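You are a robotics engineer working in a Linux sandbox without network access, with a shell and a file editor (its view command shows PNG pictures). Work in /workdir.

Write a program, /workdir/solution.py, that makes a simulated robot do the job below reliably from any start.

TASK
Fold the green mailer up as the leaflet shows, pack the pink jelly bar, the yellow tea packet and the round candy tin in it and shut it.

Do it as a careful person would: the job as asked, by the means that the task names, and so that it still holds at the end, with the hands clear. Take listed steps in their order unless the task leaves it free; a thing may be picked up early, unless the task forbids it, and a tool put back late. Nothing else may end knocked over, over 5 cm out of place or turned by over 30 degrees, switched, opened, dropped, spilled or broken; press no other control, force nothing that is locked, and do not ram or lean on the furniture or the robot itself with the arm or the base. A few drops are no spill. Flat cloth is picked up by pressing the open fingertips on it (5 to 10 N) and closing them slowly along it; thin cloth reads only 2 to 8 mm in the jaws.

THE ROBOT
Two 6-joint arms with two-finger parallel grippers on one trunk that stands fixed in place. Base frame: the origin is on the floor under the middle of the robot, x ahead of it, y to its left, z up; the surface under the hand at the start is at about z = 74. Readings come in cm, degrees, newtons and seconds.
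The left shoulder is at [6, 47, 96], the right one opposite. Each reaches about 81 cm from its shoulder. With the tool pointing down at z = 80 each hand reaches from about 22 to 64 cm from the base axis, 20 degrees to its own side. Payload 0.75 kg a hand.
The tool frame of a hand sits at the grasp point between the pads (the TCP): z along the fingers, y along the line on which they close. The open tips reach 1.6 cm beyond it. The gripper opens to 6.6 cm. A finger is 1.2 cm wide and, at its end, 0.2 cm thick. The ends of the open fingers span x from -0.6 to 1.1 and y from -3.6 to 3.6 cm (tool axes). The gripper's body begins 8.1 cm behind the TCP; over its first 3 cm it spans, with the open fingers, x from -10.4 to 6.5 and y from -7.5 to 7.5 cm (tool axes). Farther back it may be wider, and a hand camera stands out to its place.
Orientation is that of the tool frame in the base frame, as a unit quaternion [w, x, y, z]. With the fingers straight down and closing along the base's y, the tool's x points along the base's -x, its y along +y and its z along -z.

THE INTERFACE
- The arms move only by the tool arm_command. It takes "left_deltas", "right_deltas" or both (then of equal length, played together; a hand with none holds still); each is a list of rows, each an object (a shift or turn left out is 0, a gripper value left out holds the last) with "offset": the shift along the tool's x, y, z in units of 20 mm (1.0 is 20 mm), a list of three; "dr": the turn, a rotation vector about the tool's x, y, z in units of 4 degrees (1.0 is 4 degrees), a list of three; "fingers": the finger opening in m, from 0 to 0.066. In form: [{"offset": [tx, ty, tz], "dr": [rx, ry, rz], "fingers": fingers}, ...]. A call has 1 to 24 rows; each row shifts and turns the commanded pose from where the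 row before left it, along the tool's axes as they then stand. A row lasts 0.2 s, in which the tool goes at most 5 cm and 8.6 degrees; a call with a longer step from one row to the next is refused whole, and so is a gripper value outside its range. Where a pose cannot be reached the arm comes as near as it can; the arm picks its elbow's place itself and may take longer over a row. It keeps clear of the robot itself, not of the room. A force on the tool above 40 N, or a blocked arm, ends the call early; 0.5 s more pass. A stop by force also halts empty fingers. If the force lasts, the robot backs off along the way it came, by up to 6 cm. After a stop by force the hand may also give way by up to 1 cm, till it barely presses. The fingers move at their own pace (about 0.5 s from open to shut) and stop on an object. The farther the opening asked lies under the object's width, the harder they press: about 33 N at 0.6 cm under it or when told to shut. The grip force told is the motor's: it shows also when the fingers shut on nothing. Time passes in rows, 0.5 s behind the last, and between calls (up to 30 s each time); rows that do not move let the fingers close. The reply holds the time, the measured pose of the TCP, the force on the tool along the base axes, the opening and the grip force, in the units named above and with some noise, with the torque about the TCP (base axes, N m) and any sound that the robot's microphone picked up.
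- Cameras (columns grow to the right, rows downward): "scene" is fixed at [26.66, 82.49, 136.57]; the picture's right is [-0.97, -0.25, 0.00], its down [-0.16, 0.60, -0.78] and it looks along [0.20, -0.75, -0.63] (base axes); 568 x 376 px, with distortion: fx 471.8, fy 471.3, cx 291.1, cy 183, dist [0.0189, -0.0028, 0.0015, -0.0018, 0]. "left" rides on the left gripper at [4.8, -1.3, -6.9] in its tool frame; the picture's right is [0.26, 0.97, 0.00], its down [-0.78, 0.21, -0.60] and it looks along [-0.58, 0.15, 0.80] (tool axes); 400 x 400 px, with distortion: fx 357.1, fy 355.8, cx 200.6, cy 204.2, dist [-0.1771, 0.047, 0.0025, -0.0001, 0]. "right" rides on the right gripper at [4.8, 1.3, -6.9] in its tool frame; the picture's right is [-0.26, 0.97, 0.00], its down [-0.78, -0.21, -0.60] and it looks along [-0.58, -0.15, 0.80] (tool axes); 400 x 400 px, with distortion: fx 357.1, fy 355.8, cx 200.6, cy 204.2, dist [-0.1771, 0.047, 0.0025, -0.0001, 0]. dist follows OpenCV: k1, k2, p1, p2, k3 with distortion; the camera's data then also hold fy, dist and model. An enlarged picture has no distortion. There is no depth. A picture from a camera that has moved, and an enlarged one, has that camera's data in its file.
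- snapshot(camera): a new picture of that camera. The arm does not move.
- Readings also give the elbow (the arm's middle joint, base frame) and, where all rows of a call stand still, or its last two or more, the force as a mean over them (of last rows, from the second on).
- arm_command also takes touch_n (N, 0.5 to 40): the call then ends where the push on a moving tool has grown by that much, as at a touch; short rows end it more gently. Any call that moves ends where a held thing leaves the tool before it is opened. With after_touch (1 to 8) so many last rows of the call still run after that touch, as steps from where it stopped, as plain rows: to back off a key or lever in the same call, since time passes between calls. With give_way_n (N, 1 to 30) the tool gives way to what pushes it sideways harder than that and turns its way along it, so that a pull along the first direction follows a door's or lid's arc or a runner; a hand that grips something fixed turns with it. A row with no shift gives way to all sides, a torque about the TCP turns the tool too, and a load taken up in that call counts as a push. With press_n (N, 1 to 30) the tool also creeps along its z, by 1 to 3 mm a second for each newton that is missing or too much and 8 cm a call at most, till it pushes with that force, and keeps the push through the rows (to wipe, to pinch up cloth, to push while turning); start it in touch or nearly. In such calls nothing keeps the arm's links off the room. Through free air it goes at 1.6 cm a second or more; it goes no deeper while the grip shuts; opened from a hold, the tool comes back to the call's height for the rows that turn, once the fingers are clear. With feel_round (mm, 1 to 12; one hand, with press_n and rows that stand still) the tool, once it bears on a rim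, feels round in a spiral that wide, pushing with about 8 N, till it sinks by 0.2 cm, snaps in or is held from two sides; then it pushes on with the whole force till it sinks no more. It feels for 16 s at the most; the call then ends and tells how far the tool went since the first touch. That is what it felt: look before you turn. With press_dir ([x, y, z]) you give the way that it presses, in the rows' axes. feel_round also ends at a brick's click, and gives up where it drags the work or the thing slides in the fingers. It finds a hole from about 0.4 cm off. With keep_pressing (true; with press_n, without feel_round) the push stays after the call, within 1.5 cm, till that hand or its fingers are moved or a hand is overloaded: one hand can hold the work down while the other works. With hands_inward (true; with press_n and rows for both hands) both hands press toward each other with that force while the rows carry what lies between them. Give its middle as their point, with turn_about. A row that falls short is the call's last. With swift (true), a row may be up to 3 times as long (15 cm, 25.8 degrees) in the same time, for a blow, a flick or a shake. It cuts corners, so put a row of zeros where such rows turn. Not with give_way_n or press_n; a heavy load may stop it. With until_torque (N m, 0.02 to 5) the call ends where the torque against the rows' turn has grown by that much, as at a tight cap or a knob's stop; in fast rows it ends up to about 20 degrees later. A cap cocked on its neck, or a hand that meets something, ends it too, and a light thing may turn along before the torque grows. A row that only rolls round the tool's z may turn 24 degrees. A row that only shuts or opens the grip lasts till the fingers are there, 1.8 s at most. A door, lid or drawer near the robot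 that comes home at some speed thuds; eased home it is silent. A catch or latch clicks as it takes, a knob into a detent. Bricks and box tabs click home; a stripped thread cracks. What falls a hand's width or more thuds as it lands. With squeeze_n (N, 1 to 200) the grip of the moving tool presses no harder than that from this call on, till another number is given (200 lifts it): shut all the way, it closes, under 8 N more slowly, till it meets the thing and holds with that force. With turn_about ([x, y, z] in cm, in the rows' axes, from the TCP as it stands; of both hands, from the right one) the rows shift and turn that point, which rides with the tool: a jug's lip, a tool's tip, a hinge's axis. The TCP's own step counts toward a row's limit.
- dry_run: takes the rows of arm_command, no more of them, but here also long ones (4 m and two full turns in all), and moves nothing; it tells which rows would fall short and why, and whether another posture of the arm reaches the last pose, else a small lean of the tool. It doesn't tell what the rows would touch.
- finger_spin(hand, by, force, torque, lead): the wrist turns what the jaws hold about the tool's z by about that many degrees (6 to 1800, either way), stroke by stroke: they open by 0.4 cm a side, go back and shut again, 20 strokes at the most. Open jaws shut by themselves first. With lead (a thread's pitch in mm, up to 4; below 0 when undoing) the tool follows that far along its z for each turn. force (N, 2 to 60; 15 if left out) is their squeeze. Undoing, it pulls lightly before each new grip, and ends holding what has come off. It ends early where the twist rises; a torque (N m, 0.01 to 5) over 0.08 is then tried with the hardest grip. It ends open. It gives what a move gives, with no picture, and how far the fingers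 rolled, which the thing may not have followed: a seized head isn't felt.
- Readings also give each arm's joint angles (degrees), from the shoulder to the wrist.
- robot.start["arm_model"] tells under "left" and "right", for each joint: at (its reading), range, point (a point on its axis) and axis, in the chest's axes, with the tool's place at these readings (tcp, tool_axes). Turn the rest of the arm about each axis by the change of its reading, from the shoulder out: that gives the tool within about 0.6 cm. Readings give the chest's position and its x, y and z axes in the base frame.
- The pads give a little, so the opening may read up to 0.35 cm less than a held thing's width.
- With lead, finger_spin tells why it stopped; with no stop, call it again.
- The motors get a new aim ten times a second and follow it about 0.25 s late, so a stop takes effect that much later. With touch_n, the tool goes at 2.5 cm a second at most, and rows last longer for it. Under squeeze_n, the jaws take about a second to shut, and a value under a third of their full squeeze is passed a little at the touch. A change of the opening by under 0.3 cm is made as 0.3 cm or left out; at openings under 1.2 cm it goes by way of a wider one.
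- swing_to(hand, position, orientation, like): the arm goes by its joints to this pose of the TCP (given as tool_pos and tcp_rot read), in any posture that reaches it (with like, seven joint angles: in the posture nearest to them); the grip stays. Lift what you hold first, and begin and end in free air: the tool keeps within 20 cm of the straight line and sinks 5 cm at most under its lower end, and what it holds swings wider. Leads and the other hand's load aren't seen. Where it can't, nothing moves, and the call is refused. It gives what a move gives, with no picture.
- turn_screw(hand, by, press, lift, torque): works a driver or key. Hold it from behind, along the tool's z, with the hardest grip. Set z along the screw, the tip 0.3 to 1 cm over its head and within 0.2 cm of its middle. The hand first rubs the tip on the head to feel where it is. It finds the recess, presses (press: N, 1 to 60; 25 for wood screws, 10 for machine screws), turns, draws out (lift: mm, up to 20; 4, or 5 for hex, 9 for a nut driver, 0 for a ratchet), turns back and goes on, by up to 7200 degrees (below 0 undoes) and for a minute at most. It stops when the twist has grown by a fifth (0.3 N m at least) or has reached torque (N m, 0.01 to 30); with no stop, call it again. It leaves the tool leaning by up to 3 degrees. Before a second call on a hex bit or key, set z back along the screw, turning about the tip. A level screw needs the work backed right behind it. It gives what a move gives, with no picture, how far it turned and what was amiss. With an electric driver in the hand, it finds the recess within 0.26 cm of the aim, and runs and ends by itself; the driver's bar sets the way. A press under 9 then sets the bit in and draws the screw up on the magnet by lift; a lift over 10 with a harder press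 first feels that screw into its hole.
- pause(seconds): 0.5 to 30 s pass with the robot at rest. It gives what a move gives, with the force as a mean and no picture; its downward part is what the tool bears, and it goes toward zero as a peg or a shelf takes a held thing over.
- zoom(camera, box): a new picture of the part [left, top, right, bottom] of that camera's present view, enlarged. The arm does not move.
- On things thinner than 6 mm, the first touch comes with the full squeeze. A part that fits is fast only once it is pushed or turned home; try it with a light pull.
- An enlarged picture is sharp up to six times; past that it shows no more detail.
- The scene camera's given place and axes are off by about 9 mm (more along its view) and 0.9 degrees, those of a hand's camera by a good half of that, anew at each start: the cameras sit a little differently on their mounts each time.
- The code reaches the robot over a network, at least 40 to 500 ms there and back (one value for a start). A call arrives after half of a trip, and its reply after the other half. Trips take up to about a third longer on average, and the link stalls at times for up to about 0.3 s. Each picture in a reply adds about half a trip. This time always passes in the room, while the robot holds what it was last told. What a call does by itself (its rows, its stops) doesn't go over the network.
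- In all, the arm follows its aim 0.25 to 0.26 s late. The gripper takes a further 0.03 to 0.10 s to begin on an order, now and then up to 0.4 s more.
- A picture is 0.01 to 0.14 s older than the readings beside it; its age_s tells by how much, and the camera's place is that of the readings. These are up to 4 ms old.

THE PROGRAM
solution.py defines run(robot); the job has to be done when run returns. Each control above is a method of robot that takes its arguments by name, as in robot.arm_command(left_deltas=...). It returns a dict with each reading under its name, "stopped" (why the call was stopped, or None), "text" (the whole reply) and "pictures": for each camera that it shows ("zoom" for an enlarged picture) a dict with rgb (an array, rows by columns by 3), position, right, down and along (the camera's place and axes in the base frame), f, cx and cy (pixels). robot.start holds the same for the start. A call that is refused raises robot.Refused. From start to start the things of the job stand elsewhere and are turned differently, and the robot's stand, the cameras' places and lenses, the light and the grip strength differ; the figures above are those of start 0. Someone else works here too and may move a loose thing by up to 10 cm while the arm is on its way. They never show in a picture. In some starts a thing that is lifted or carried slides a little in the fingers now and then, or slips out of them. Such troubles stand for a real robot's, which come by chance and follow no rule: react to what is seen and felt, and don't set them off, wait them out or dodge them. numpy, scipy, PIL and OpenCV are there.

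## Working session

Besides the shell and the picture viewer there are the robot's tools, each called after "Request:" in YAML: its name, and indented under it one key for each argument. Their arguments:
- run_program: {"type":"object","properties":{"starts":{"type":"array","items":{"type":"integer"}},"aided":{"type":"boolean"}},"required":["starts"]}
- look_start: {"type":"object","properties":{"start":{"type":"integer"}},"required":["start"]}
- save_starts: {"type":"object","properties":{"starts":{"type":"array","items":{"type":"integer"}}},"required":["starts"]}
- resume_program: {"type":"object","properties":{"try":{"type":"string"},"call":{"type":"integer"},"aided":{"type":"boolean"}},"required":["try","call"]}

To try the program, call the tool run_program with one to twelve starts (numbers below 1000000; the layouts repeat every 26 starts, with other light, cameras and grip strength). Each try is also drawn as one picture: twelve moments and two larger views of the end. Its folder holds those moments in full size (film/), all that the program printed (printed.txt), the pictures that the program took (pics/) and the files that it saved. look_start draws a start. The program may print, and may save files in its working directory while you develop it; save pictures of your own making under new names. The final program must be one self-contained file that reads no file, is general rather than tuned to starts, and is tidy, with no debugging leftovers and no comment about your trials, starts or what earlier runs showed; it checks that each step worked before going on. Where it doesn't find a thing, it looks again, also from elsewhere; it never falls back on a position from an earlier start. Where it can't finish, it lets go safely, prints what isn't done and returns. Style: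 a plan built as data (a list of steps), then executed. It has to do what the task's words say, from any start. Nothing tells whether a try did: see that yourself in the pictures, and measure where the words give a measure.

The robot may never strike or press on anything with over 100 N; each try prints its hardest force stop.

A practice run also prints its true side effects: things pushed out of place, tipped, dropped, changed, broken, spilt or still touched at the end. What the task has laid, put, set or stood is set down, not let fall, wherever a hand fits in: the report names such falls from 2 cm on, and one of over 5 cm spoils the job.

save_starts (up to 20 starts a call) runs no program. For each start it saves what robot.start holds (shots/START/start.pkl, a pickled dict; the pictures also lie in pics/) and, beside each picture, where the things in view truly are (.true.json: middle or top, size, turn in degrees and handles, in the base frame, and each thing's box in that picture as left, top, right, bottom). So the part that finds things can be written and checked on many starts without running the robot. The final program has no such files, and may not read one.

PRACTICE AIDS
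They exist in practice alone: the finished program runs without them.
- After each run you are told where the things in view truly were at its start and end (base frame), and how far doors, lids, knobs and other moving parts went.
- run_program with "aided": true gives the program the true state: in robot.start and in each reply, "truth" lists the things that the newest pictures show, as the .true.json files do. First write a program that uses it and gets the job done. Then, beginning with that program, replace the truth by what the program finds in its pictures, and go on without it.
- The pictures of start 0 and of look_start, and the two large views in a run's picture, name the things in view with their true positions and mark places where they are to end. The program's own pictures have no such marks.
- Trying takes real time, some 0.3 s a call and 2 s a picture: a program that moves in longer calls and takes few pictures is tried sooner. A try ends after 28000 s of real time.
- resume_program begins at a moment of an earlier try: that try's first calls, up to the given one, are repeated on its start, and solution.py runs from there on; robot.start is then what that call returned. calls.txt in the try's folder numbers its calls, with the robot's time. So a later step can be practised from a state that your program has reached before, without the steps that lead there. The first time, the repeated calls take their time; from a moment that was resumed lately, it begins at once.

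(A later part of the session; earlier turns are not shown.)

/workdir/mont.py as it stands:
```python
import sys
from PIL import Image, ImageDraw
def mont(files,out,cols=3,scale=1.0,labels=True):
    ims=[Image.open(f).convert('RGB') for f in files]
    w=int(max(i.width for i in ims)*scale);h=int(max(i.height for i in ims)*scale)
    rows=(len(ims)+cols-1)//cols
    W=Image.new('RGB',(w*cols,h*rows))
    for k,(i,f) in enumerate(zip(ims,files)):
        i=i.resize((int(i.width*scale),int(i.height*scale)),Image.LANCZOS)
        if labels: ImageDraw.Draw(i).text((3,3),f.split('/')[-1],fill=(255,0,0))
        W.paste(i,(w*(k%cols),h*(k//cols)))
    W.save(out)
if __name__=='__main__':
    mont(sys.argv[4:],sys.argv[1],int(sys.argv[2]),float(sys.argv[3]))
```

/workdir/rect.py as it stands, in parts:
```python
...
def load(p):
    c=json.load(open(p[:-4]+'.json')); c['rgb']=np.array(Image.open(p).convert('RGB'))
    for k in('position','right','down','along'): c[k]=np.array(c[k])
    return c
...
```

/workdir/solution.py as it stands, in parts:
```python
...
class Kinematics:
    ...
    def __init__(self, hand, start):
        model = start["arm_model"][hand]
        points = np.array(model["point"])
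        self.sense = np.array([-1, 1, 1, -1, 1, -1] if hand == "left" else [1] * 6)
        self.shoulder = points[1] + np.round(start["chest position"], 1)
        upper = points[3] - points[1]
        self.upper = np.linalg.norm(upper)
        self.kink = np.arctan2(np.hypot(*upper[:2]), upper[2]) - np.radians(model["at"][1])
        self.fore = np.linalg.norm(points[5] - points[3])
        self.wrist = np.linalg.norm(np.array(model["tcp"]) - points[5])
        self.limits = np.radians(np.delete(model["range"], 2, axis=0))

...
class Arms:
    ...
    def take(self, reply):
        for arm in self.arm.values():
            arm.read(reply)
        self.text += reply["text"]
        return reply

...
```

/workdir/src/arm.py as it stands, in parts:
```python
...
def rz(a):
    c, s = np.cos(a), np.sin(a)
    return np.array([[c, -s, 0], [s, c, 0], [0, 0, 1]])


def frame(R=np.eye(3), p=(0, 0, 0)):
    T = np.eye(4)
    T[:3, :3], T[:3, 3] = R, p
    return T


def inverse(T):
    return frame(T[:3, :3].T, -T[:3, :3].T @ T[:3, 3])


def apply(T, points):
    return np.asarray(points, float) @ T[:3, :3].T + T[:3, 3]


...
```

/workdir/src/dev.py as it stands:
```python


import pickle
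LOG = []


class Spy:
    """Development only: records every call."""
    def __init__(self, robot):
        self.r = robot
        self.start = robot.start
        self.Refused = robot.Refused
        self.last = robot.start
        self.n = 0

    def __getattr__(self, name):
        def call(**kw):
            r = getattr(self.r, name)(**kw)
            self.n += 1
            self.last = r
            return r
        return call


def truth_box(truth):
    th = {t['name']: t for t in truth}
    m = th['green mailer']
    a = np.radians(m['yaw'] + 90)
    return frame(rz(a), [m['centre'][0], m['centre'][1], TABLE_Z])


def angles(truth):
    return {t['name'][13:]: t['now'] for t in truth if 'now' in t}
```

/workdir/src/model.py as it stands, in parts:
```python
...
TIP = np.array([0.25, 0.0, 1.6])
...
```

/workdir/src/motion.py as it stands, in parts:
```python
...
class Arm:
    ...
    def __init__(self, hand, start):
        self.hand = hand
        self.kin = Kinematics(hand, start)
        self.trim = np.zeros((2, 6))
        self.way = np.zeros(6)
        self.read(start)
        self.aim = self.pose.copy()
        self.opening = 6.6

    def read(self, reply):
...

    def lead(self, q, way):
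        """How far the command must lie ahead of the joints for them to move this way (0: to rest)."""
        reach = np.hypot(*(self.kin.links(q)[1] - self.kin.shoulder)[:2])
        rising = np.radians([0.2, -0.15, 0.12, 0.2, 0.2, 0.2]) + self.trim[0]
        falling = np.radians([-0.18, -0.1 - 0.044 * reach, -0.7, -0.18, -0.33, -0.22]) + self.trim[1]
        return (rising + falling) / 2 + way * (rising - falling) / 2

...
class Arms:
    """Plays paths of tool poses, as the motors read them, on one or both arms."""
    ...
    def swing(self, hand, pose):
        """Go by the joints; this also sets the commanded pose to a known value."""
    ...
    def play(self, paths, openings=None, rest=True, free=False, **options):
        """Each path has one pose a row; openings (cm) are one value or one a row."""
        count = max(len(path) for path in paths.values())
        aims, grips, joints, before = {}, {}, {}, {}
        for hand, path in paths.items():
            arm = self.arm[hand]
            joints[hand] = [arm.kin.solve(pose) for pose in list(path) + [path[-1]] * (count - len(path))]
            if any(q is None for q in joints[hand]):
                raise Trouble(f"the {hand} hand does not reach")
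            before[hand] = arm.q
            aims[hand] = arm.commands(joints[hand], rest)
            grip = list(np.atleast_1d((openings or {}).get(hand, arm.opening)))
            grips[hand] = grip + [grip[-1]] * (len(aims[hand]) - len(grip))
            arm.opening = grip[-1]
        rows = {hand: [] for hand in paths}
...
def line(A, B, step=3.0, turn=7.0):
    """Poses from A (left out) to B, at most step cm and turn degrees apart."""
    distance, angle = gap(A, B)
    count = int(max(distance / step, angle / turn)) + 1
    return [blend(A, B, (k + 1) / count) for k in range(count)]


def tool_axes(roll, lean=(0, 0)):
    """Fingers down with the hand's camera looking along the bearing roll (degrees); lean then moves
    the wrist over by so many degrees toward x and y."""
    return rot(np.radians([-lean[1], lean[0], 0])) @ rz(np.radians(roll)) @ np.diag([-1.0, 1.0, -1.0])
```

```bash
cd /workdir
python3 - <<'E'
s=open('/workdir/src/motion.py').read()
s=s.replace("""        self.way = np.zeros(6)
        self.read(start)""","""        self.way = np.zeros(6)
        self.offset = np.zeros(6)
        self.read(start)""")
s=s.replace("""    def lead(self""","""    @property
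    def true(self):
        return self.kin.pose(self.q + self.offset)

    def solve(self, pose):
        q = self.kin.solve(pose)
        return None if q is None else q - self.offset

    def lead(self""")
s=s.replace("joints[hand] = [arm.kin.solve(pose) for","joints[hand] = [arm.solve(pose) for")
open('/workdir/src/motion.py','w').write(s)
E
cat >> src/dev.py <<'E'


def say(*a):
    with open('log.txt', 'a') as f:
        print(*a, file=f)


def fine_box(truth):
    P = []; Q = []
    ref = {'back wall': (5.15, 0), 'front wall': (-5.15, 0)}
    for n, s in (('left', 1), ('right', -1)):
        ref.update({n + ' outer wall': (0, s * 8.33)})
    for t in truth:
        if t['name'][13:] in ref: P.append(ref[t['name'][13:]]); Q.append(t['pivot'][:2])
    if len(P) < 3:
        return truth_box(truth)
    P = np.array(P); Q = np.array(Q); p = P - P.mean(0); q = Q - Q.mean(0)
    a = np.arctan2((p[:, 0] * q[:, 1] - p[:, 1] * q[:, 0]).sum(), (p * q).sum())
    return frame(rz(a), [*(Q.mean(0) - rz(a)[:2, :2] @ P.mean(0)), 74])


def brief(truth):
    m = [t for t in truth if t['name'] == 'green mailer']
    s = ' '.join(''.join(w[0] for w in k.split()) + f'={v:.0f}' for k, v in sorted(angles(truth).items()) if abs(v) >= 1)
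    return (f"{m[0]['centre']} {m[0]['yaw']} t{m[0]['tilt']} " if m else '') + s


def zoom_at(robot, cam, p, size):
    d = np.array(p) - cam['position']; z = d @ cam['along']
    u = cam['cx'] + cam['f'] * d @ cam['right'] / z; v = cam['cy'] + cam['f'] * d @ cam['down'] / z
    w = size / 2 * cam['f'] / z
    return robot.zoom(camera='scene', box=[int(max(u - w, 0)), int(max(v - w * .66, 0)), int(min(u + w, 568)), int(min(v + w * .66, 376))])


def at(point, R, tip=TIP):
    return frame(R, np.asarray(point, float) - R @ tip)
E
cat > src/x_1.py <<'E'


def run(robot):
    np.set_printoptions(precision=2, suppress=True, linewidth=160)
    robot = Spy(robot)
    A = Arms(robot)
    B = fine_box(robot.start['truth'])
    cam = robot.start['pictures']['scene']
    A['left'].offset = np.radians([-0.2, -0.6, 0.6, 0.3, -0.2, 1.9])
    A['right'].offset = np.radians([-0.1, -0.3, 0.4, 1, -0.6, 2.3])
    def go(h, pts, R, tip=TIP, opening=None, step=1.0, **kw):
        cur = A[h].true; path = []
        for p in pts:
            T = B @ at(p, R, tip); path += line(cur, T, step); cur = T
        A.play({h: path}, {h: opening} if opening is not None else None, **kw)
        say(robot.n, h, np.array(pts[-1]), 'got', apply(inverse(B) @ A[h].true, tip), A[h].force, brief(robot.last['truth']))
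    RR = tool_axes(60, (0, -25))
    RL = tool_axes(0, (0, 50))
    tipL = np.array([0.25, 3.4, 1.6])
    A.swing('right', B @ at([0, -4, 10], RR))
    A.swing('left', B @ at([2.5, 23, 10], RL, tipL))
    for z in (2, 1, 0.5, 0, -0.5, -1.0):
        go('right', [[0, -4, z]], RR, opening=0)
    for z in (2, 1, 0.5, 0.2, -0.1):
        go('left', [[2.5, 21.2, z]], RL, tipL)
    for y in (20.6, 20.3, 20.0, 19.7):
        go('left', [[2.5, y, -0.1]], RL, tipL, step=0.3)
    zoom_at(robot, cam, apply(B, [2.5, 20, 1]), 18)
    def arc(a, r): return [2.5, 8.33 + r * np.cos(np.radians(a)), r * np.sin(np.radians(a))]
    for a, r in ((2, 11.4), (5, 11.4), (10, 11.2), (20, 10.5), (30, 10)):
        go('left', [arc(a, r)], RL, tipL, step=0.3)
    zoom_at(robot, cam, apply(B, [2.5, 12, 1]), 36)
    go('left', [arc(10, 10), arc(3, 10)], RL, tipL, step=0.5)
    zoom_at(robot, cam, apply(B, [2.5, 12, 1]), 36)
    for top in (45, 60, 75, 90, 105, 120):
        path = []
        def pose(a): return B @ at(arc(a, 10), tool_axes(0, (0, np.clip(100 - a, -10, 50))), tipL)
        path = line(A['left'].true, pose(10)) + [pose(a) for a in range(10, top + 1, 5)]
        A.play({'left': path}); say(robot.n, 'top', top, A['left'].force, brief(robot.last['truth']))
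        if top in (90, 120): zoom_at(robot, cam, apply(B, [2.5, 12, 1]), 36)
        A.play({'left': [pose(a) for a in range(top, max(top - 60, 5), -5)]}); say(robot.n, 'back', brief(robot.last['truth']))
    robot.pause(seconds=10); say(brief(robot.last['truth']))
    zoom_at(robot, cam, apply(B, [2.5, 12, 1]), 36)
E
cat > mk.sh <<'E'
#!/bin/bash
cd /workdir/src; cat arm.py motion.py model.py vision.py dev.py $1 > ../solution.py
E
chmod +x mk.sh; ./mk.sh x_1.py
```

```text
(no output)
```

Request:
run_program:
  starts: [6]
  aided: true

```text
start 6: the program crashed; ended at 89 s after 37 calls; force stops 1, the hardest at 40 N; side effects: gift is still touched; picture: runs/007_start6/film.png
truly, at the start (base frame, cm): green mailer middle [32.1, 3.1, 74.1], turned -98.0 degrees; pink jelly bar middle [38.9, -23.8, 75.8], turned -78.0 degrees; green mailer inside top [32.5, 3.0, 74.3], turned -98.0 degrees; yellow tea packet middle [46.3, -22.3, 75.8], turned -78.0 degrees; round candy tin middle [30.6, -25.5, 75.8], turned -78.0 degrees; preserves board middle [38.3, -24.0, 74.4], turned -78.0 degrees; green mailer back wall middle [40.1, 2.0, 74.1], turned to -0.0 degrees (shut 90.0, open 0.0); green mailer left back ear middle [41.3, 12.1, 74.1], turned to 0.0 degrees (shut 90.0, open 0.0); green mailer front wall middle [24.2, 4.2, 74.1], turned to -0.0 degrees (shut 90.0, open 0.0); green mailer left outer wall middle [33.6, 14.2, 74.1], turned to -0.0 degrees (shut 90.0, open 0.0); green mailer right inner wall middle [29.7, -14.4, 74.1], turned to -0.0 degrees (shut 90.0, open 0.0); green mailer right back ear middle [38.5, -8.1, 74.1], turned to 0.0 degrees (shut 90.0, open 0.0); green mailer right outer wall middle [30.6, -8.1, 74.1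], turned to -0.0 degrees (shut 90.0, open 0.0); green mailer lid middle [47.9, 0.9, 74.1], turned to -0.0 degrees (shut 90.0, open 0.0); green mailer left wall top middle [34.1, 17.4, 74.1], turned to -0.0 degrees (shut 90.0, open 0.0); green mailer left front ear middle [25.7, 14.3, 74.1], turned to -0.0 degrees (shut 90.0, open 0.0)
truly, at the end (base frame, cm): green mailer middle [32.8, 3.4, 74.1], turned -101.0 degrees; pink jelly bar middle [38.9, -23.8, 75.8], turned -78.0 degrees; green mailer inside top [33.2, 3.4, 74.3], turned -101.0 degrees; yellow tea packet middle [46.3, -22.3, 75.8], turned -78.0 degrees; round candy tin middle [30.6, -25.5, 75.8], turned -78.0 degrees; green mailer right outer wall middle [30.8, -7.6, 74.2], turned to 0.4 degrees (shut 90.0, open 0.0); green mailer back wall middle [40.8, 1.9, 74.2], turned to 0.1 degrees (shut 90.0, open 0.0); green mailer right back ear middle [38.7, -8.1, 74.2], turned to 0.0 degrees (shut 90.0, open 0.0); green mailer front wall middle [24.9, 4.9, 74.2], turned to 0.1 degrees (shut 90.0, open 0.0); green mailer right wall top middle [30.2, -10.8, 74.2], turned to -0.0 degrees (shut 90.0, open 0.0); green mailer right front ear middle [23.2, -5.2, 74.2], turned to 0.0 degrees (shut 90.0, open 0.0); green mailer right inner wall middle [29.6, -13.9, 74.2], turned to -0.0 degrees (shut 90.0, open 0.0); green mailer left back ear middle [42.5, 12.0, 74.2], turned to 0.0 degrees (shut 90.0, open 0.0); green mailer left outer wall middle [34.9, 14.5, 74.2], turned to 0.1 degrees (shut 90.0, open 0.0); green mailer lid middle [48.5, 0.5, 74.2], turned to -0.1 degrees (shut 90.0, open 0.0); green mailer right lid wing middle [46.8, -8.7, 74.2], turned to -0.0 degrees (shut 90.0, open 0.0)
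truly, parts that move: green mailer back wall turns from 90 (shut) to 0 (open) degrees: -0 at the start, -0 to 0.1 on the way, 0.1 at the end; green mailer left back ear turns from 90 (shut) to 0 (open) degrees: 0 at the start, 0 to 0 on the way, 0 at the end; green mailer front wall turns from 90 (shut) to 0 (open) degrees: -0 at the start, -0 to 0.1 on the way, 0.1 at the end; green mailer left outer wall turns from 90 (shut) to 0 (open) degrees: -0 at the start, -0.2 to 0.8 on the way, 0.1 at the end; green mailer right inner wall turns from 90 (shut) to 0 (open) degrees: -0 at the start, -0 to -0 on the way, -0 at the end; green mailer right back ear turns from 90 (shut) to 0 (open) degrees: 0 at the start, 0 to 0 on the way, 0 at the end; green mailer right outer wall turns from 90 (shut) to 0 (open) degrees: -0 at the start, -0 to 0.4 on the way, 0.4 at the end; green mailer lid turns from 90 (shut) to 0 (open) degrees: -0 at the start, -0.1 to -0 on the way, -0.1 at the end
Traceback (most recent call last):
  File "solution.py", line 593, in run
    A.play({'left': path}); say(robot.n, 'top', top, A['left'].force, brief(robot.last['truth']))
    ~~~~~~^^^^^^^^^^^^^^^^
  File "solution.py", line 232, in play
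    raise Trouble(reply["stopped"])
<run_path>.Trouble: stopped in row 11 (left hand): the force on the tool passed its limit at 40 N (the readings are from after the stop) (hand on the other arm); the commanded pose is now the measured one
```

```bash
cd /workdir; R=$(ls -d runs/* | tail -1); cat $R/log.txt; python3 mont.py v/a.png 3 1 $R/pics/*zoom.png
```

```text
3 right [ 0 -4  2] got [ 0.01 -3.91  2.05] [-7.  -9.3  2.9] [32.1, 3.1, 74.1] -98.0 t0 
4 right [ 0 -4  1] got [-0.01 -3.91  0.97] [-2.8 -4.6  2.7] [32.1, 3.1, 74.1] -98.0 t0 
5 right [ 0.  -4.   0.5] got [ 0.06 -3.84  0.72] [-4.4 -5.8  5. ] [32.2, 3.1, 74.1] -98.0 t0 
6 right [ 0 -4  0] got [ 0.15 -3.59  0.72] [-4.5 -8.7  9.9] [32.3, 3.4, 74.1] -98.0 t0 
7 right [ 0.  -4.  -0.5] got [ 0.2  -3.55  0.69] [-4.7 -8.  15.6] [32.3, 3.4, 74.1] -98.0 t0 
8 right [ 0. -4. -1.] got [ 0.3  -3.33  0.72] [-3.1 -8.  18.1] [32.5, 3.6, 74.1] -98.0 t0 
9 left [ 2.5 21.2  2. ] got [ 2.66 21.22  2.04] [-0.2  2.4  2.9] [32.5, 3.6, 74.1] -98.0 t0 
10 left [ 2.5 21.2  1. ] got [ 2.51 21.24  0.96] [-6.1  1.8  2.5] [32.5, 3.6, 74.1] -98.0 t0 
11 left [ 2.5 21.2  0.5] got [ 2.54 21.2   0.5 ] [-6.   2.   2.9] [32.5, 3.6, 74.1] -98.0 t0 
12 left [ 2.5 21.2  0.2] got [ 2.59 21.27  0.23] [-5.1  2.8  3.9] [32.5, 3.6, 74.1] -98.0 t0 
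13 left [ 2.5 21.2 -0.1] got [ 2.63 21.28  0.21] [-6.4  1.4  7.7] [32.5, 3.6, 74.1] -98.0 t0 
14 left [ 2.5 20.6 -0.1] got [ 3.13 21.06  0.23] [-2.6  8.2  7.5] [32.5, 3.6, 74.1] -98.0 t0 
15 left [ 2.5 20.3 -0.1] got [ 3.17 21.07  0.22] [1.5 9.7 9. ] [32.5, 3.6, 74.1] -98.0 t0 
16 left [ 2.5 20.  -0.1] got [ 3.49 20.97  0.23] [-3.6 14.4 11.5] [32.5, 3.6, 74.1] -99.0 t0 
17 left [ 2.5 19.7 -0.1] got [ 3.47 20.99  0.21] [ 5.6 16.3 10.8] [32.5, 3.6, 74.1] -99.0 t0 
19 left [ 2.5  19.72  0.4 ] got [ 3.05 20.96  0.24] [ 8.6 12.7 -0.6] [32.5, 3.6, 74.1] -99.0 t0 
20 left [ 2.5  19.69  0.99] got [ 2.78 20.97  0.36] [ 4.7 11.8 -6.5] [32.5, 3.6, 74.1] -99.0 t0 
21 left [ 2.5  19.36  1.94] got [ 2.89 20.84  1.32] [ 4.3 14.9 -4.4] [32.6, 3.6, 74.1] -99.0 t0 liw=5 lwt=4
22 left [ 2.5  18.2   3.59] got [ 3.44 19.56  3.87] [ 4.4 15.6  6.8] [32.7, 3.5, 74.1] -100.0 t0 liw=31 lwt=8
23 left [ 2.5  16.99  5.  ] got [ 3.36 17.42  5.54] [-0.4  5.6  4.4] [32.7, 3.5, 74.1] -100.0 t0 liw=58 lwt=9
25 left [ 2.5  18.32  0.52] got [ 3.96 20.65  0.4 ] [ 4.  21.7  6.7] [32.8, 3.4, 74.1] -101.0 t0 liw=7 lwt=-8
27 top 45 [-2.8  0.9 -5.8] [32.8, 3.3, 74.1] -101.0 t0 liw=25
28 back [32.8, 3.4, 74.1] -101.0 t0 liw=20
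29 top 60 [ 1.4 -1.5 -4.9] [32.8, 3.4, 74.1] -101.0 t0 liw=20
30 back [32.8, 3.4, 74.1] -101.0 t0 liw=20
31 top 75 [-6.6  3.8  0. ] [32.8, 3.4, 74.1] -101.0 t0 liw=20
32 back [32.8, 3.4, 74.1] -101.0 t0 liw=20
33 top 90 [-10.2  12.5  -1.4] [32.8, 3.4, 74.1] -101.0 t0 
35 back [32.8, 3.4, 74.1] -101.0 t0 liw=20
```

View /workdir/v/a.png

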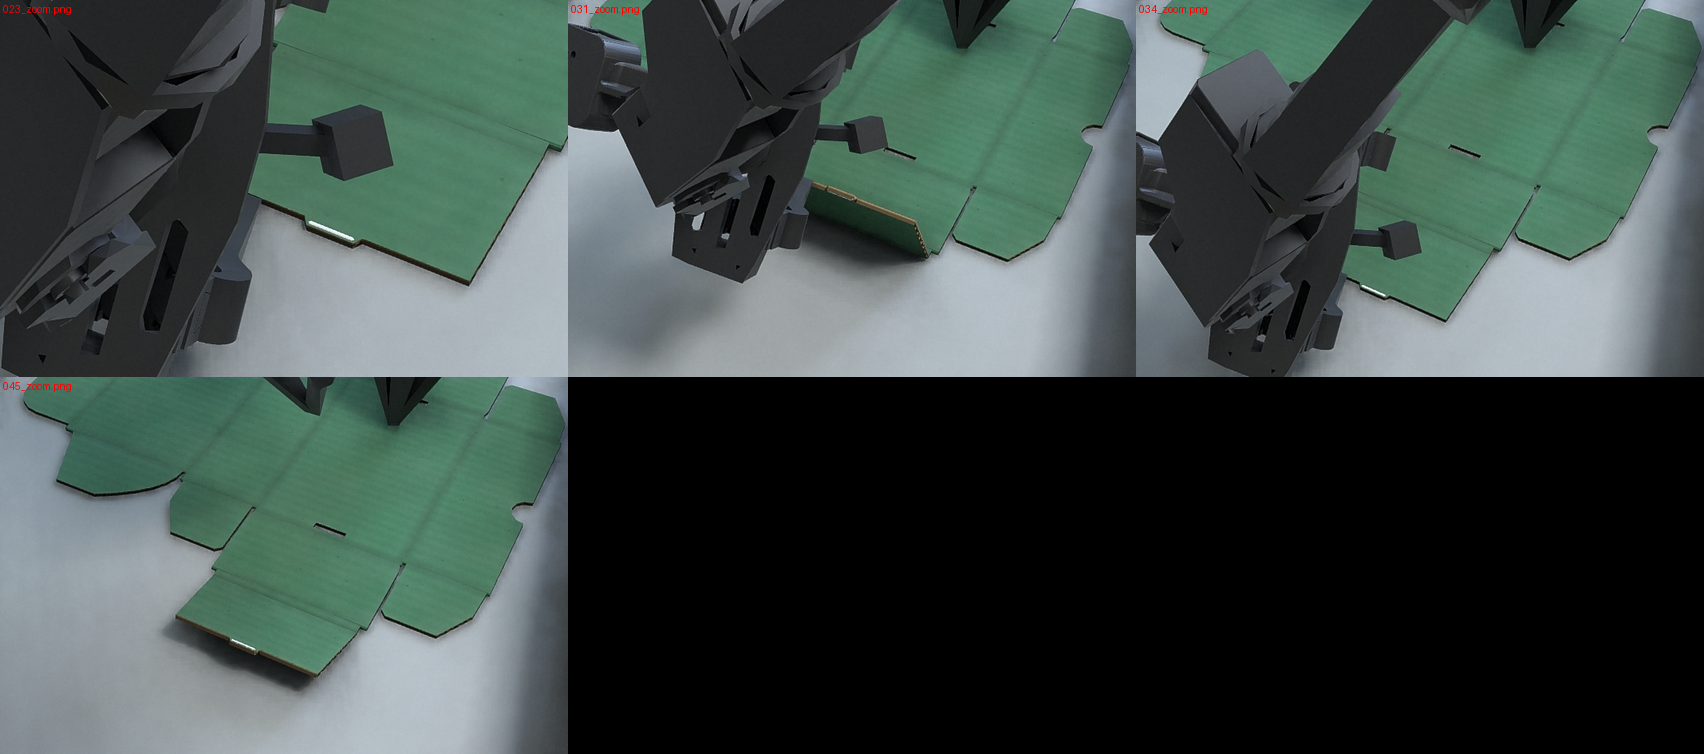

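```bash
cd /workdir
cat > src/x_2.py <<'E'
import time

def run(robot):
    np.set_printoptions(precision=2, suppress=True, linewidth=160)
    robot = Spy(robot)
    A = Arms(robot)
    B = fine_box(robot.start['truth'])
    cam = robot.start['pictures']['scene']
    A['left'].offset = np.radians([-0.2, -0.6, 0.6, 0.3, -0.2, 1.9])
    A['right'].offset = np.radians([-0.1, -0.3, 0.4, 1, -0.6, 2.3])
    t0 = time.time()
    def go(h, pts, R, tip=TIP, opening=None, step=1.0, **kw):
        cur = A[h].true; path = []
        for p in pts:
            T = B @ at(p, R(p) if callable(R) else R, tip); path += line(cur, T, step); cur = T
        A.play({h: path}, {h: opening} if opening is not None else None, **kw)
        say(robot.n, robot.last['time'], round(time.time() - t0), h[0], np.array(pts[-1]), 'got', apply(inverse(B) @ A[h].true, tip), A[h].force, brief(robot.last['truth']))
    RR = tool_axes(90, (0, -30))
    RL = tool_axes(0, (0, 50))
    tipL = np.array([0.25, 3.4, 1.6])
    A.swing('right', B @ at([0, -6.5, 4], RR))
    A.swing('left', B @ at([2.5, 22, 4], RL, tipL))
    go('right', [[0, -6.5, 1.0]], RR, opening=0)
    go('right', [[0, -6.8, -0.3]], RR, step=0.4)
    B = fine_box(robot.last['truth'])
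    go('left', [[2.5, 21.0, 0.25]], RL, tipL)
    go('left', [[2.5, 20.0, 0.2]], RL, tipL, step=0.3)
    go('left', [[2.5, 19.9, 0.8], [2.5, 19.5, 1.6]], RL, tipL, step=0.3)
    def arc(a, r): return [2.5, 8.33 + r * np.cos(np.radians(a)), r * np.sin(np.radians(a))]
    go('left', [[2.5, 18.6, 2.6]], RL, tipL, step=0.3)
    go('left', [[2.5, 18.0, 2.4]], RL, tipL, step=0.3)
    go('left', [arc(25, 10), arc(35, 9.5)], RL, tipL, step=0.6)
    zoom_at(robot, cam, apply(B, [2.5, 12, 1]), 36)
    go('left', [arc(20, 9.5), arc(5, 9.5)], RL, tipL, step=1)
    prev = 5
    for top in (55, 80, 105, 130, 150):
        go('left', [arc(a, 9.3) for a in range(prev, top + 1, 5)], RL, tipL, step=1.5)
        if top in (105, 150): zoom_at(robot, cam, apply(B, [2.5, 8, 3]), 36)
        prev = max(top - 70, 5)
        go('left', [arc(a, 9.3) for a in range(top, prev - 1, -10)], RL, tipL, step=2)
    robot.pause(seconds=8); say(brief(robot.last['truth']))
    zoom_at(robot, cam, apply(B, [2.5, 8, 3]), 36)
E
./mk.sh x_2.py
```

```text
(no output)
```

Request:
run_program:
  starts: [6]
  aided: true

```text
start 6: the program ran to its end; ended at 75 s after 26 calls; force stops 0; side effects: gift is still touched; picture: runs/008_start6/film.png
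truly, at the start (base frame, cm): green mailer middle [32.1, 3.1, 74.1], turned -98.0 degrees; pink jelly bar middle [38.9, -23.8, 75.8], turned -78.0 degrees; green mailer inside top [32.5, 3.0, 74.3], turned -98.0 degrees; yellow tea packet middle [46.3, -22.3, 75.8], turned -78.0 degrees; round candy tin middle [30.6, -25.5, 75.8], turned -78.0 degrees; preserves board middle [38.3, -24.0, 74.4], turned -78.0 degrees; green mailer back wall middle [40.1, 2.0, 74.1], turned to -0.0 degrees (shut 90.0, open 0.0); green mailer left back ear middle [41.3, 12.1, 74.1], turned to 0.0 degrees (shut 90.0, open 0.0); green mailer front wall middle [24.2, 4.2, 74.1], turned to -0.0 degrees (shut 90.0, open 0.0); green mailer left outer wall middle [33.6, 14.2, 74.1], turned to -0.0 degrees (shut 90.0, open 0.0); green mailer right inner wall middle [29.7, -14.4, 74.1], turned to -0.0 degrees (shut 90.0, open 0.0); green mailer right back ear middle [38.5, -8.1, 74.1], turned to 0.0 degrees (shut 90.0, open 0.0); green mailer right outer wall middle [30.6, -8.1, 74.1], turned to -0.0 degrees (shut 90.0, open 0.0); green mailer lid middle [47.9, 0.9, 74.1], turned to -0.0 degrees (shut 90.0, open 0.0); green mailer left wall top middle [34.1, 17.4, 74.1], turned to -0.0 degrees (shut 90.0, open 0.0); green mailer left front ear middle [25.7, 14.3, 74.1], turned to -0.0 degrees (shut 90.0, open 0.0)
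truly, at the end (base frame, cm): green mailer middle [32.7, 2.8, 74.1], turned -101.0 degrees; pink jelly bar middle [38.9, -23.8, 75.8], turned -78.0 degrees; green mailer inside top [33.1, 2.7, 74.3], turned -101.0 degrees; round candy tin middle [30.6, -25.5, 75.8], turned -78.0 degrees; green mailer right outer wall middle [30.6, -8.3, 74.2], turned to 0.1 degrees (shut 90.0, open 0.0); green mailer right wall top middle [30.0, -11.4, 74.2], turned to -0.0 degrees (shut 90.0, open 0.0); green mailer right back ear middle [38.6, -8.7, 74.2], turned to 0.0 degrees (shut 90.0, open 0.0); green mailer right front ear middle [23.0, -5.8, 74.2], turned to 0.0 degrees (shut 90.0, open 0.0); green mailer back wall middle [40.6, 1.3, 74.1], turned to 0.0 degrees (shut 90.0, open 0.0); green mailer right inner wall middle [29.4, -14.5, 74.2], turned to -0.0 degrees (shut 90.0, open 0.0); green mailer front wall middle [24.8, 4.3, 74.2], turned to 0.0 degrees (shut 90.0, open 0.0); green mailer left outer wall middle [34.8, 13.9, 74.2], turned to 0.2 degrees (shut 90.0, open 0.0); green mailer left wall top middle [35.4, 17.0, 74.2], turned to -1.5 degrees (shut 90.0, open 0.0); green mailer left back ear middle [42.4, 11.4, 74.2], turned to -0.0 degrees (shut 90.0, open 0.0); green mailer left inner wall middle [35.9, 20.0, 75.1], turned to 20.9 degrees (shut 90.0, open 0.0); green mailer left front ear middle [26.8, 14.3, 74.2], turned to -0.0 degrees (shut 90.0, open 0.0)
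truly, parts that move: green mailer back wall turns from 90 (shut) to 0 (open) degrees: -0 at the start, -0 to -0 on the way, 0 at the end; green mailer left back ear turns from 90 (shut) to 0 (open) degrees: 0 at the start, 0 to 0 on the way, -0 at the end; green mailer front wall turns from 90 (shut) to 0 (open) degrees: -0 at the start, -0 to -0 on the way, 0 at the end; green mailer left outer wall turns from 90 (shut) to 0 (open) degrees: -0 at the start, -0.1 to 0.4 on the way, 0.2 at the end; green mailer right inner wall turns from 90 (shut) to 0 (open) degrees: -0 at the start, -0 to -0 on the way, -0 at the end; green mailer right back ear turns from 90 (shut) to 0 (open) degrees: 0 at the start, 0 to 0 on the way, 0 at the end; green mailer right outer wall turns from 90 (shut) to 0 (open) degrees: -0 at the start, -0 to 0.1 on the way, 0.1 at the end; green mailer lid turns from 90 (shut) to 0 (open) degrees: -0 at the start, -0 to -0 on the way, -0 at the end
```

```bash
cd /workdir; R=$(ls -d runs/* | tail -1); cat $R/log.txt; python3 mont.py v/a.png 2 1 $R/pics/*zoom.png
```

```text
3 6.5 6 r [ 0.  -6.5  1. ] got [-0.1  -6.42  0.96] [-3.8 -3.9  1.4] [32.1, 3.1, 74.1] -98.0 t0 
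4 8.6 10 r [ 0.  -6.8 -0.3] got [ 0.05 -6.29  0.79] [-4.3 -1.6 11.3] [32.2, 3.3, 74.1] -98.0 t0 
5 10.4 14 l [ 2.5  21.    0.25] got [ 2.65 21.09  0.27] [-6.   1.5  2.9] [32.2, 3.3, 74.1] -98.0 t0 
6 12.6 18 l [ 2.5 20.   0.2] got [ 2.97 20.45  0.25] [-2.2  6.3  4.9] [32.2, 3.3, 74.1] -98.0 t0 
7 15.0 23 l [ 2.5 19.5  1.6] got [ 2.53 20.37  1.06] [ 6.   7.3 -5.8] [32.3, 3.3, 74.1] -98.0 t0 liw=3 lwt=3
8 17.9 29 l [ 2.5 18.6  2.6] got [ 3.04 19.91  2.35] [ 2.8 15.4 -0.8] [32.4, 3.2, 74.1] -99.0 t0 liw=11 lwt=9
9 20.6 35 l [ 2.5 18.   2.4] got [ 3.48 19.79  2.38] [-5.6 21.5  7.5] [32.5, 3.1, 74.1] -100.0 t0 liw=12 lwt=8
10 23.8 42 l [ 2.5  16.11  5.45] got [ 3.15 16.33  5.7 ] [ 7.1  0.9 -1.5] [32.5, 3.1, 74.1] -100.0 t0 liw=62 lwt=9
12 26.6 49 l [ 2.5  17.79  0.83] got [ 2.9 18.1  0.9] [0.1 1.6 1.1] [32.7, 2.7, 74.1] -101.0 t0 liw=9 lwt=-4
13 30.1 56 l [ 2.5  13.66  7.62] got [ 2.45 13.75  7.36] [ 1.7  0.6 -5.9] [32.7, 2.7, 74.1] -101.0 t0 liw=21 lwt=-2
14 32.7 61 l [ 2.5  17.59  0.81] got [ 2.77 17.81  0.96] [0.3 2.6 2. ] [32.7, 2.7, 74.1] -101.0 t0 liw=10 lwt=-4
15 37.2 69 l [2.5  9.94 9.16] got [ 2.4  10.03  8.9 ] [-8.1  4.8 -0.4] [32.7, 2.8, 74.1] -101.0 t0 liw=21 lwt=-2
16 40.3 75 l [ 2.5  17.49  1.61] got [ 2.64 17.65  1.69] [-2.3  0.9  2.3] [32.7, 2.8, 74.1] -101.0 t0 liw=20 lwt=-2
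17 45.6 85 l [2.5  5.92 8.98] got [2.47 6.   9.04] [-9.5  6.2  1.9] [32.7, 2.8, 74.1] -101.0 t0 lwt=-2
19 49.1 91 l [ 2.5  15.95  5.33] got [ 2.5  16.16  5.47] [-0.3 -1.1  2.2] [32.7, 2.8, 74.1] -101.0 t0 liw=21 lwt=-2
20 54.4 101 l [2.5  2.35 7.12] got [2.44 2.45 7.11] [-3.8  4.3  1.5] [32.7, 2.8, 74.1] -101.0 t0 lwt=-2
21 57.3 107 l [ 2.5  12.98  8.05] got [ 2.43 13.17  7.81] [ 2.1 -0.2 -3.4] [32.7, 2.8, 74.1] -101.0 t0 liw=21 lwt=-2
22 62.4 117 l [2.5  0.28 4.65] got [2.48 0.42 4.6 ] [-4.8  5.6  1.8] [32.7, 2.8, 74.1] -101.0 t0 
24 65.6 123 l [2.5  9.94 9.16] got [ 2.55 10.12  8.82] [ 8.3 -5.8 -5.8] [32.7, 2.8, 74.1] -101.0 t0 liw=21 lwt=-2
[32.7, 2.8, 74.1] -101.0 t0 liw=21 lwt=-2
```

View /workdir/v/a.png

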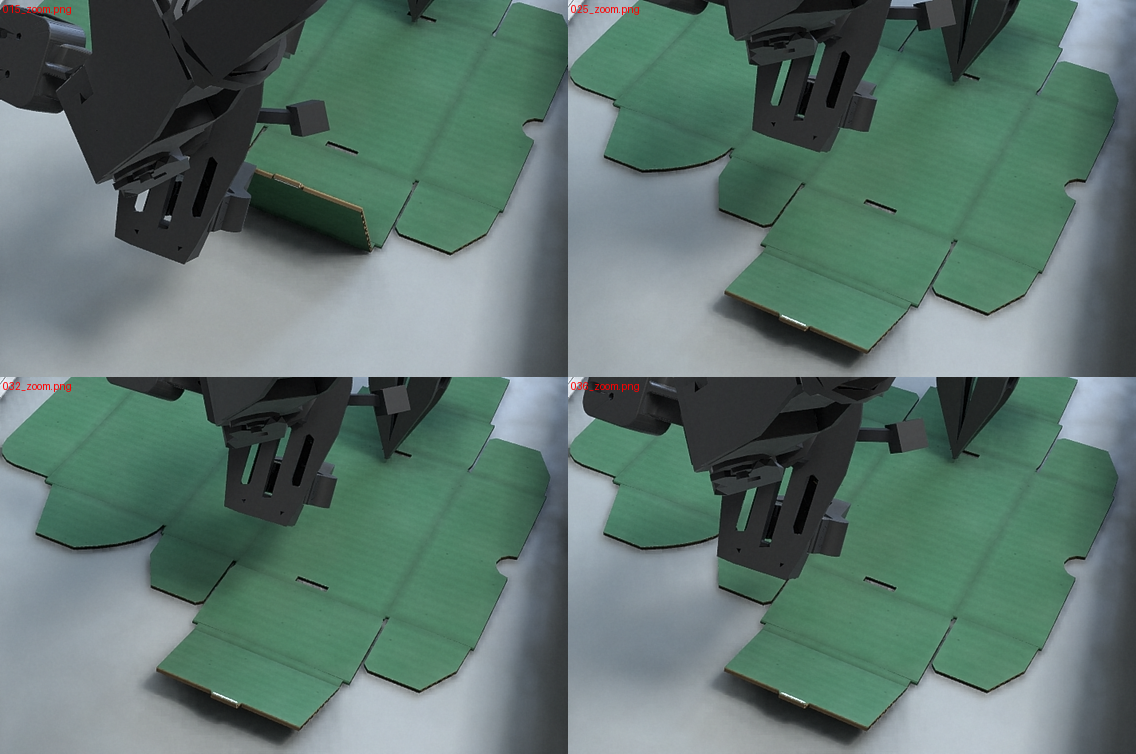

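```bash
cd /workdir; cat > src/x_3.py <<'E'
import time, os

def run(robot):
    np.set_printoptions(precision=2, suppress=True, linewidth=160)
    say(os.getcwd(), os.path.exists('/workdir/runs'), list(robot.start), list(robot.start['pictures']))
    s0 = pickle.loads(START0)
    robot.start.setdefault('arm_model', s0['arm_model'])
    robot = Spy(robot)
    A = Arms(robot)
    B = frame(rz(np.radians(-10.3)), [32.55, 3.05, 74])
    cam = s0['cam']
    A['left'].offset = np.radians([-0.2, -0.6, 0.6, 0.3, -0.2, 1.9])
    t0 = time.time()
    def go(h, pts, R, tip=TIP, opening=None, step=1.0, **kw):
        cur = A[h].true; path = []
        for p in pts:
            T = B @ at(p, R(p) if callable(R) else R, tip); path += line(cur, T, step); cur = T
        A.play({h: path}, {h: opening} if opening is not None else None, **kw)
        say(robot.n, robot.last['time'], round(time.time() - t0), h[0], np.array(pts[-1]), 'got', apply(inverse(B) @ A[h].true, tip), A[h].force, brief(robot.last['truth']))
    RL = tool_axes(0, (0, 50))
    tipL = np.array([0.25, 3.4, 1.6])
    A.take(robot.arm_command(left_deltas=[{'offset': [0, 0, -1.0]}] * 2))
    say(brief(robot.last['truth']))
    A.swing('left', B @ at([2.5, 24, 6], RL, tipL))
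    say(brief(robot.last['truth']))
    go('left', [[2.5, 22, 0.7], [2.5, 18.3, 0.6]], RL, tipL, step=1.5)
    def arc(a, r): return [2.5, 8.33 + r * np.cos(np.radians(a)), r * np.sin(np.radians(a))]
    go('left', [arc(20, 9.6), arc(35, 9.2)], RL, tipL, step=1)
    zoom_at(robot, cam, apply(B, [2.5, 12, 1]), 36)
    go('left', [arc(20, 9.2), arc(4, 9.2)], RL, tipL, step=2)
    prev = 5
    for top in (55, 80, 105, 125, 145):
        go('left', [arc(a, 8.8) for a in range(prev, top + 1, 10)] + [arc(top, 8.8)], RL, tipL, step=2)
        if top in (80, 105, 145): zoom_at(robot, cam, apply(B, [2.5, 8, 3]), 36)
        prev = max(top - 80, 5)
        go('left', [arc(a, 8.8) for a in range(top, prev, -10)] + [arc(prev, 8.8)], RL, tipL, step=2)
    robot.pause(seconds=5); say(brief(robot.last['truth']))
    zoom_at(robot, cam, apply(B, [2.5, 8, 3]), 36)
E
./mk.sh x_3.py; python3 - <<'E'
import pickle
d=pickle.load(open('/workdir/shots/6/start.pkl','rb'))
c={k:v for k,v in d['pictures']['scene'].items() if k!='rgb'}
open('/workdir/solution.py','a').write('\nSTART0='+repr(pickle.dumps({'arm_model':d['arm_model'],'cam':c}))+'\n')
E
```

```text
(no output)
```

Request:
resume_program:
  try: "008_start6"
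  call: 10
  aided: true

```text
start 6: the program ran to its end; ended at 72 s after 21 calls; force stops 0; side effects: gift is still touched; picture: runs/009_start6/film.png
truly, at the start (base frame, cm): green mailer middle [32.1, 3.1, 74.1], turned -98.0 degrees; pink jelly bar middle [38.9, -23.8, 75.8], turned -78.0 degrees; green mailer inside top [32.5, 3.0, 74.3], turned -98.0 degrees; yellow tea packet middle [46.3, -22.3, 75.8], turned -78.0 degrees; round candy tin middle [30.6, -25.5, 75.8], turned -78.0 degrees; preserves board middle [38.3, -24.0, 74.4], turned -78.0 degrees; green mailer back wall middle [40.1, 2.0, 74.1], turned to -0.0 degrees (shut 90.0, open 0.0); green mailer left back ear middle [41.3, 12.1, 74.1], turned to 0.0 degrees (shut 90.0, open 0.0); green mailer front wall middle [24.2, 4.2, 74.1], turned to -0.0 degrees (shut 90.0, open 0.0); green mailer left outer wall middle [33.6, 14.2, 74.1], turned to -0.0 degrees (shut 90.0, open 0.0); green mailer right inner wall middle [29.7, -14.4, 74.1], turned to -0.0 degrees (shut 90.0, open 0.0); green mailer right back ear middle [38.5, -8.1, 74.1], turned to 0.0 degrees (shut 90.0, open 0.0); green mailer right outer wall middle [30.6, -8.1, 74.1], turned to -0.0 degrees (shut 90.0, open 0.0); green mailer lid middle [47.9, 0.9, 74.1], turned to -0.0 degrees (shut 90.0, open 0.0); green mailer left wall top middle [34.1, 17.4, 74.1], turned to -0.0 degrees (shut 90.0, open 0.0); green mailer left front ear middle [25.7, 14.3, 74.1], turned to -0.0 degrees (shut 90.0, open 0.0)
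truly, at the end (base frame, cm): green mailer middle [32.6, 3.1, 74.1], turned -100.0 degrees; pink jelly bar middle [38.9, -23.8, 75.8], turned -78.0 degrees; green mailer inside top [33.0, 3.0, 74.3], turned -100.0 degrees; yellow tea packet middle [46.3, -22.3, 75.8], turned -78.0 degrees; round candy tin middle [30.6, -25.5, 75.8], turned -78.0 degrees; green mailer left inner wall middle [34.3, 12.4, 83.1], turned to 29.3 degrees (shut 90.0, open 0.0); green mailer right outer wall middle [30.7, -8.0, 74.2], turned to 0.9 degrees (shut 90.0, open 0.0); green mailer left wall top middle [34.4, 13.0, 80.1], turned to 1.5 degrees (shut 90.0, open 0.0); green mailer right wall top middle [30.1, -11.1, 74.2], turned to -0.0 degrees (shut 90.0, open 0.0); green mailer right back ear middle [38.6, -8.3, 74.2], turned to 0.9 degrees (shut 90.0, open 0.0); green mailer left outer wall middle [34.2, 12.1, 77.0], turned to 73.8 degrees (shut 90.0, open 0.0); green mailer right front ear middle [23.1, -5.6, 74.2], turned to 0.9 degrees (shut 90.0, open 0.0); green mailer right inner wall middle [29.6, -14.2, 74.3], turned to -0.0 degrees (shut 90.0, open 0.0); green mailer back wall middle [40.6, 1.7, 74.1], turned to 0.0 degrees (shut 90.0, open 0.0); green mailer front wall middle [24.7, 4.5, 74.2], turned to 0.0 degrees (shut 90.0, open 0.0); green mailer left back ear middle [42.2, 11.8, 74.2], turned to -0.0 degrees (shut 90.0, open 0.0)
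truly, parts that move: green mailer back wall turns from 90 (shut) to 0 (open) degrees: -0 at the start, -0 to -0 on the way, 0 at the end; green mailer left back ear turns from 90 (shut) to 0 (open) degrees: 0 at the start, 0 to 0 on the way, -0 at the end; green mailer front wall turns from 90 (shut) to 0 (open) degrees: -0 at the start, -0 to -0 on the way, 0 at the end; green mailer left outer wall turns from 90 (shut) to 0 (open) degrees: -0 at the start, -0.1 to 138.4 on the way, 73.8 at the end; green mailer right inner wall turns from 90 (shut) to 0 (open) degrees: -0 at the start, -0 to -0 on the way, -0 at the end; green mailer right back ear turns from 90 (shut) to 0 (open) degrees: 0 at the start, 0 to 0.9 on the way, 0.9 at the end; green mailer right outer wall turns from 90 (shut) to 0 (open) degrees: -0 at the start, -0 to 1.2 on the way, 0.9 at the end; green mailer lid turns from 90 (shut) to 0 (open) degrees: -0 at the start, -0 to -0 on the way, -0 at the end
```

```bash
cd /workdir; R=$(ls -d runs/* | tail -1); cat $R/log.txt; python3 mont.py v/a.png 3 1 $R/pics/*zoom.png
```

```text
/workdir/runs/009_start6 True ['stopped', 'text', 'time', 'left_tool_pos', 'left_tcp_rot', 'left_force', 'left_wrist_torque', 'left_gripper_width', 'left_gripper_force', 'left_joint angles', 'left_elbow', 'right_tool_pos', 'right_tcp_rot', 'right_force', 'right_wrist_torque', 'right_gripper_width', 'right_gripper_force', 'right_joint angles', 'right_elbow', "left joints allow a turn about the tool's z of", 'chest position', 'chest axes', 'truth', 'pictures', 'arm_model'] []
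[32.5, 3.1, 74.1] -100.0 t0 liw=28
[32.5, 3.1, 74.1] -100.0 t0 liw=28
3 28.6 9 l [ 2.5 18.3  0.6] got [ 2.56 18.32  0.53] [-2.6  0.2  2.3] [32.5, 3.1, 74.1] -100.0 t0 liw=28
4 31.1 13 l [ 2.5  15.87  5.28] got [ 2.49 16.16  4.81] [ 1.4  1.4 -4.6] [32.5, 3.1, 74.2] -100.0 t0 liw=45 low=14 lwt=7
6 33.4 17 l [ 2.5  17.51  0.64] got [ 2.81 17.54  0.66] [ 2.8 -2.1  1.5] [32.6, 3.1, 74.1] -100.0 t0 liw=29 lwt=1
7 36.0 22 l [ 2.5  13.38  7.21] got [ 2.38 13.7   6.73] [ 0.6  0.9 -4.8] [32.6, 3.1, 74.2] -100.0 t0 liw=41 low=40 lwt=6 row=1
8 38.7 26 l [ 2.5  17.1   0.77] got [ 2.66 17.23  0.7 ] [-3.4  1.5  2.8] [32.6, 3.1, 74.1] -100.0 t0 liw=29 low=17 lwt=1
9 41.8 31 l [2.5  9.86 8.67] got [ 2.49 10.15  8.33] [-1.1  1.4 -1. ] [32.6, 3.1, 74.1] -100.0 t0 liw=37 low=69 lwt=5
11 45.2 37 l [ 2.5  17.1   0.77] got [ 2.56 17.2   0.72] [-4.2  2.8  2.3] [32.6, 3.1, 74.1] -100.0 t0 liw=29 low=33 lwt=1
12 48.9 43 l [2.5  6.05 8.5 ] got [2.47 6.08 8.57] [-6.   4.7  1.4] [32.6, 3.1, 74.1] -100.0 t0 liw=34 low=96 lwt=4
14 52.3 49 l [ 2.5  16.31  3.72] got [ 2.57 16.48  3.65] [ 6.3 -2.3  1.2] [32.6, 3.1, 74.1] -100.0 t0 liw=29 low=47 lwt=1
15 56.0 56 l [2.5  3.28 7.21] got [2.54 3.51 7.06] [-2.6  2.1  0.5] [32.6, 3.1, 74.1] -100.0 t0 liw=31 low=119 lwt=2
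16 59.1 62 l [ 2.5  14.55  6.22] got [ 2.41 14.74  6.39] [0.7 1.1 3.2] [32.6, 3.1, 74.1] -100.0 t0 liw=29 low=61 lwt=2
17 62.9 68 l [2.5  1.12 5.05] got [2.42 1.16 4.98] [-7.4  7.3  2. ] [32.6, 3.1, 74.1] -100.0 t0 liw=33 low=138 lwt=3
19 66.3 74 l [ 2.5  12.05  7.98] got [ 2.16 12.2   7.32] [-1.6 -0.6 -3.3] [32.6, 3.1, 74.1] -100.0 t0 liw=29 low=74 lwt=2
[32.6, 3.1, 74.1] -100.0 t0 liw=29 low=74 lwt=2
```

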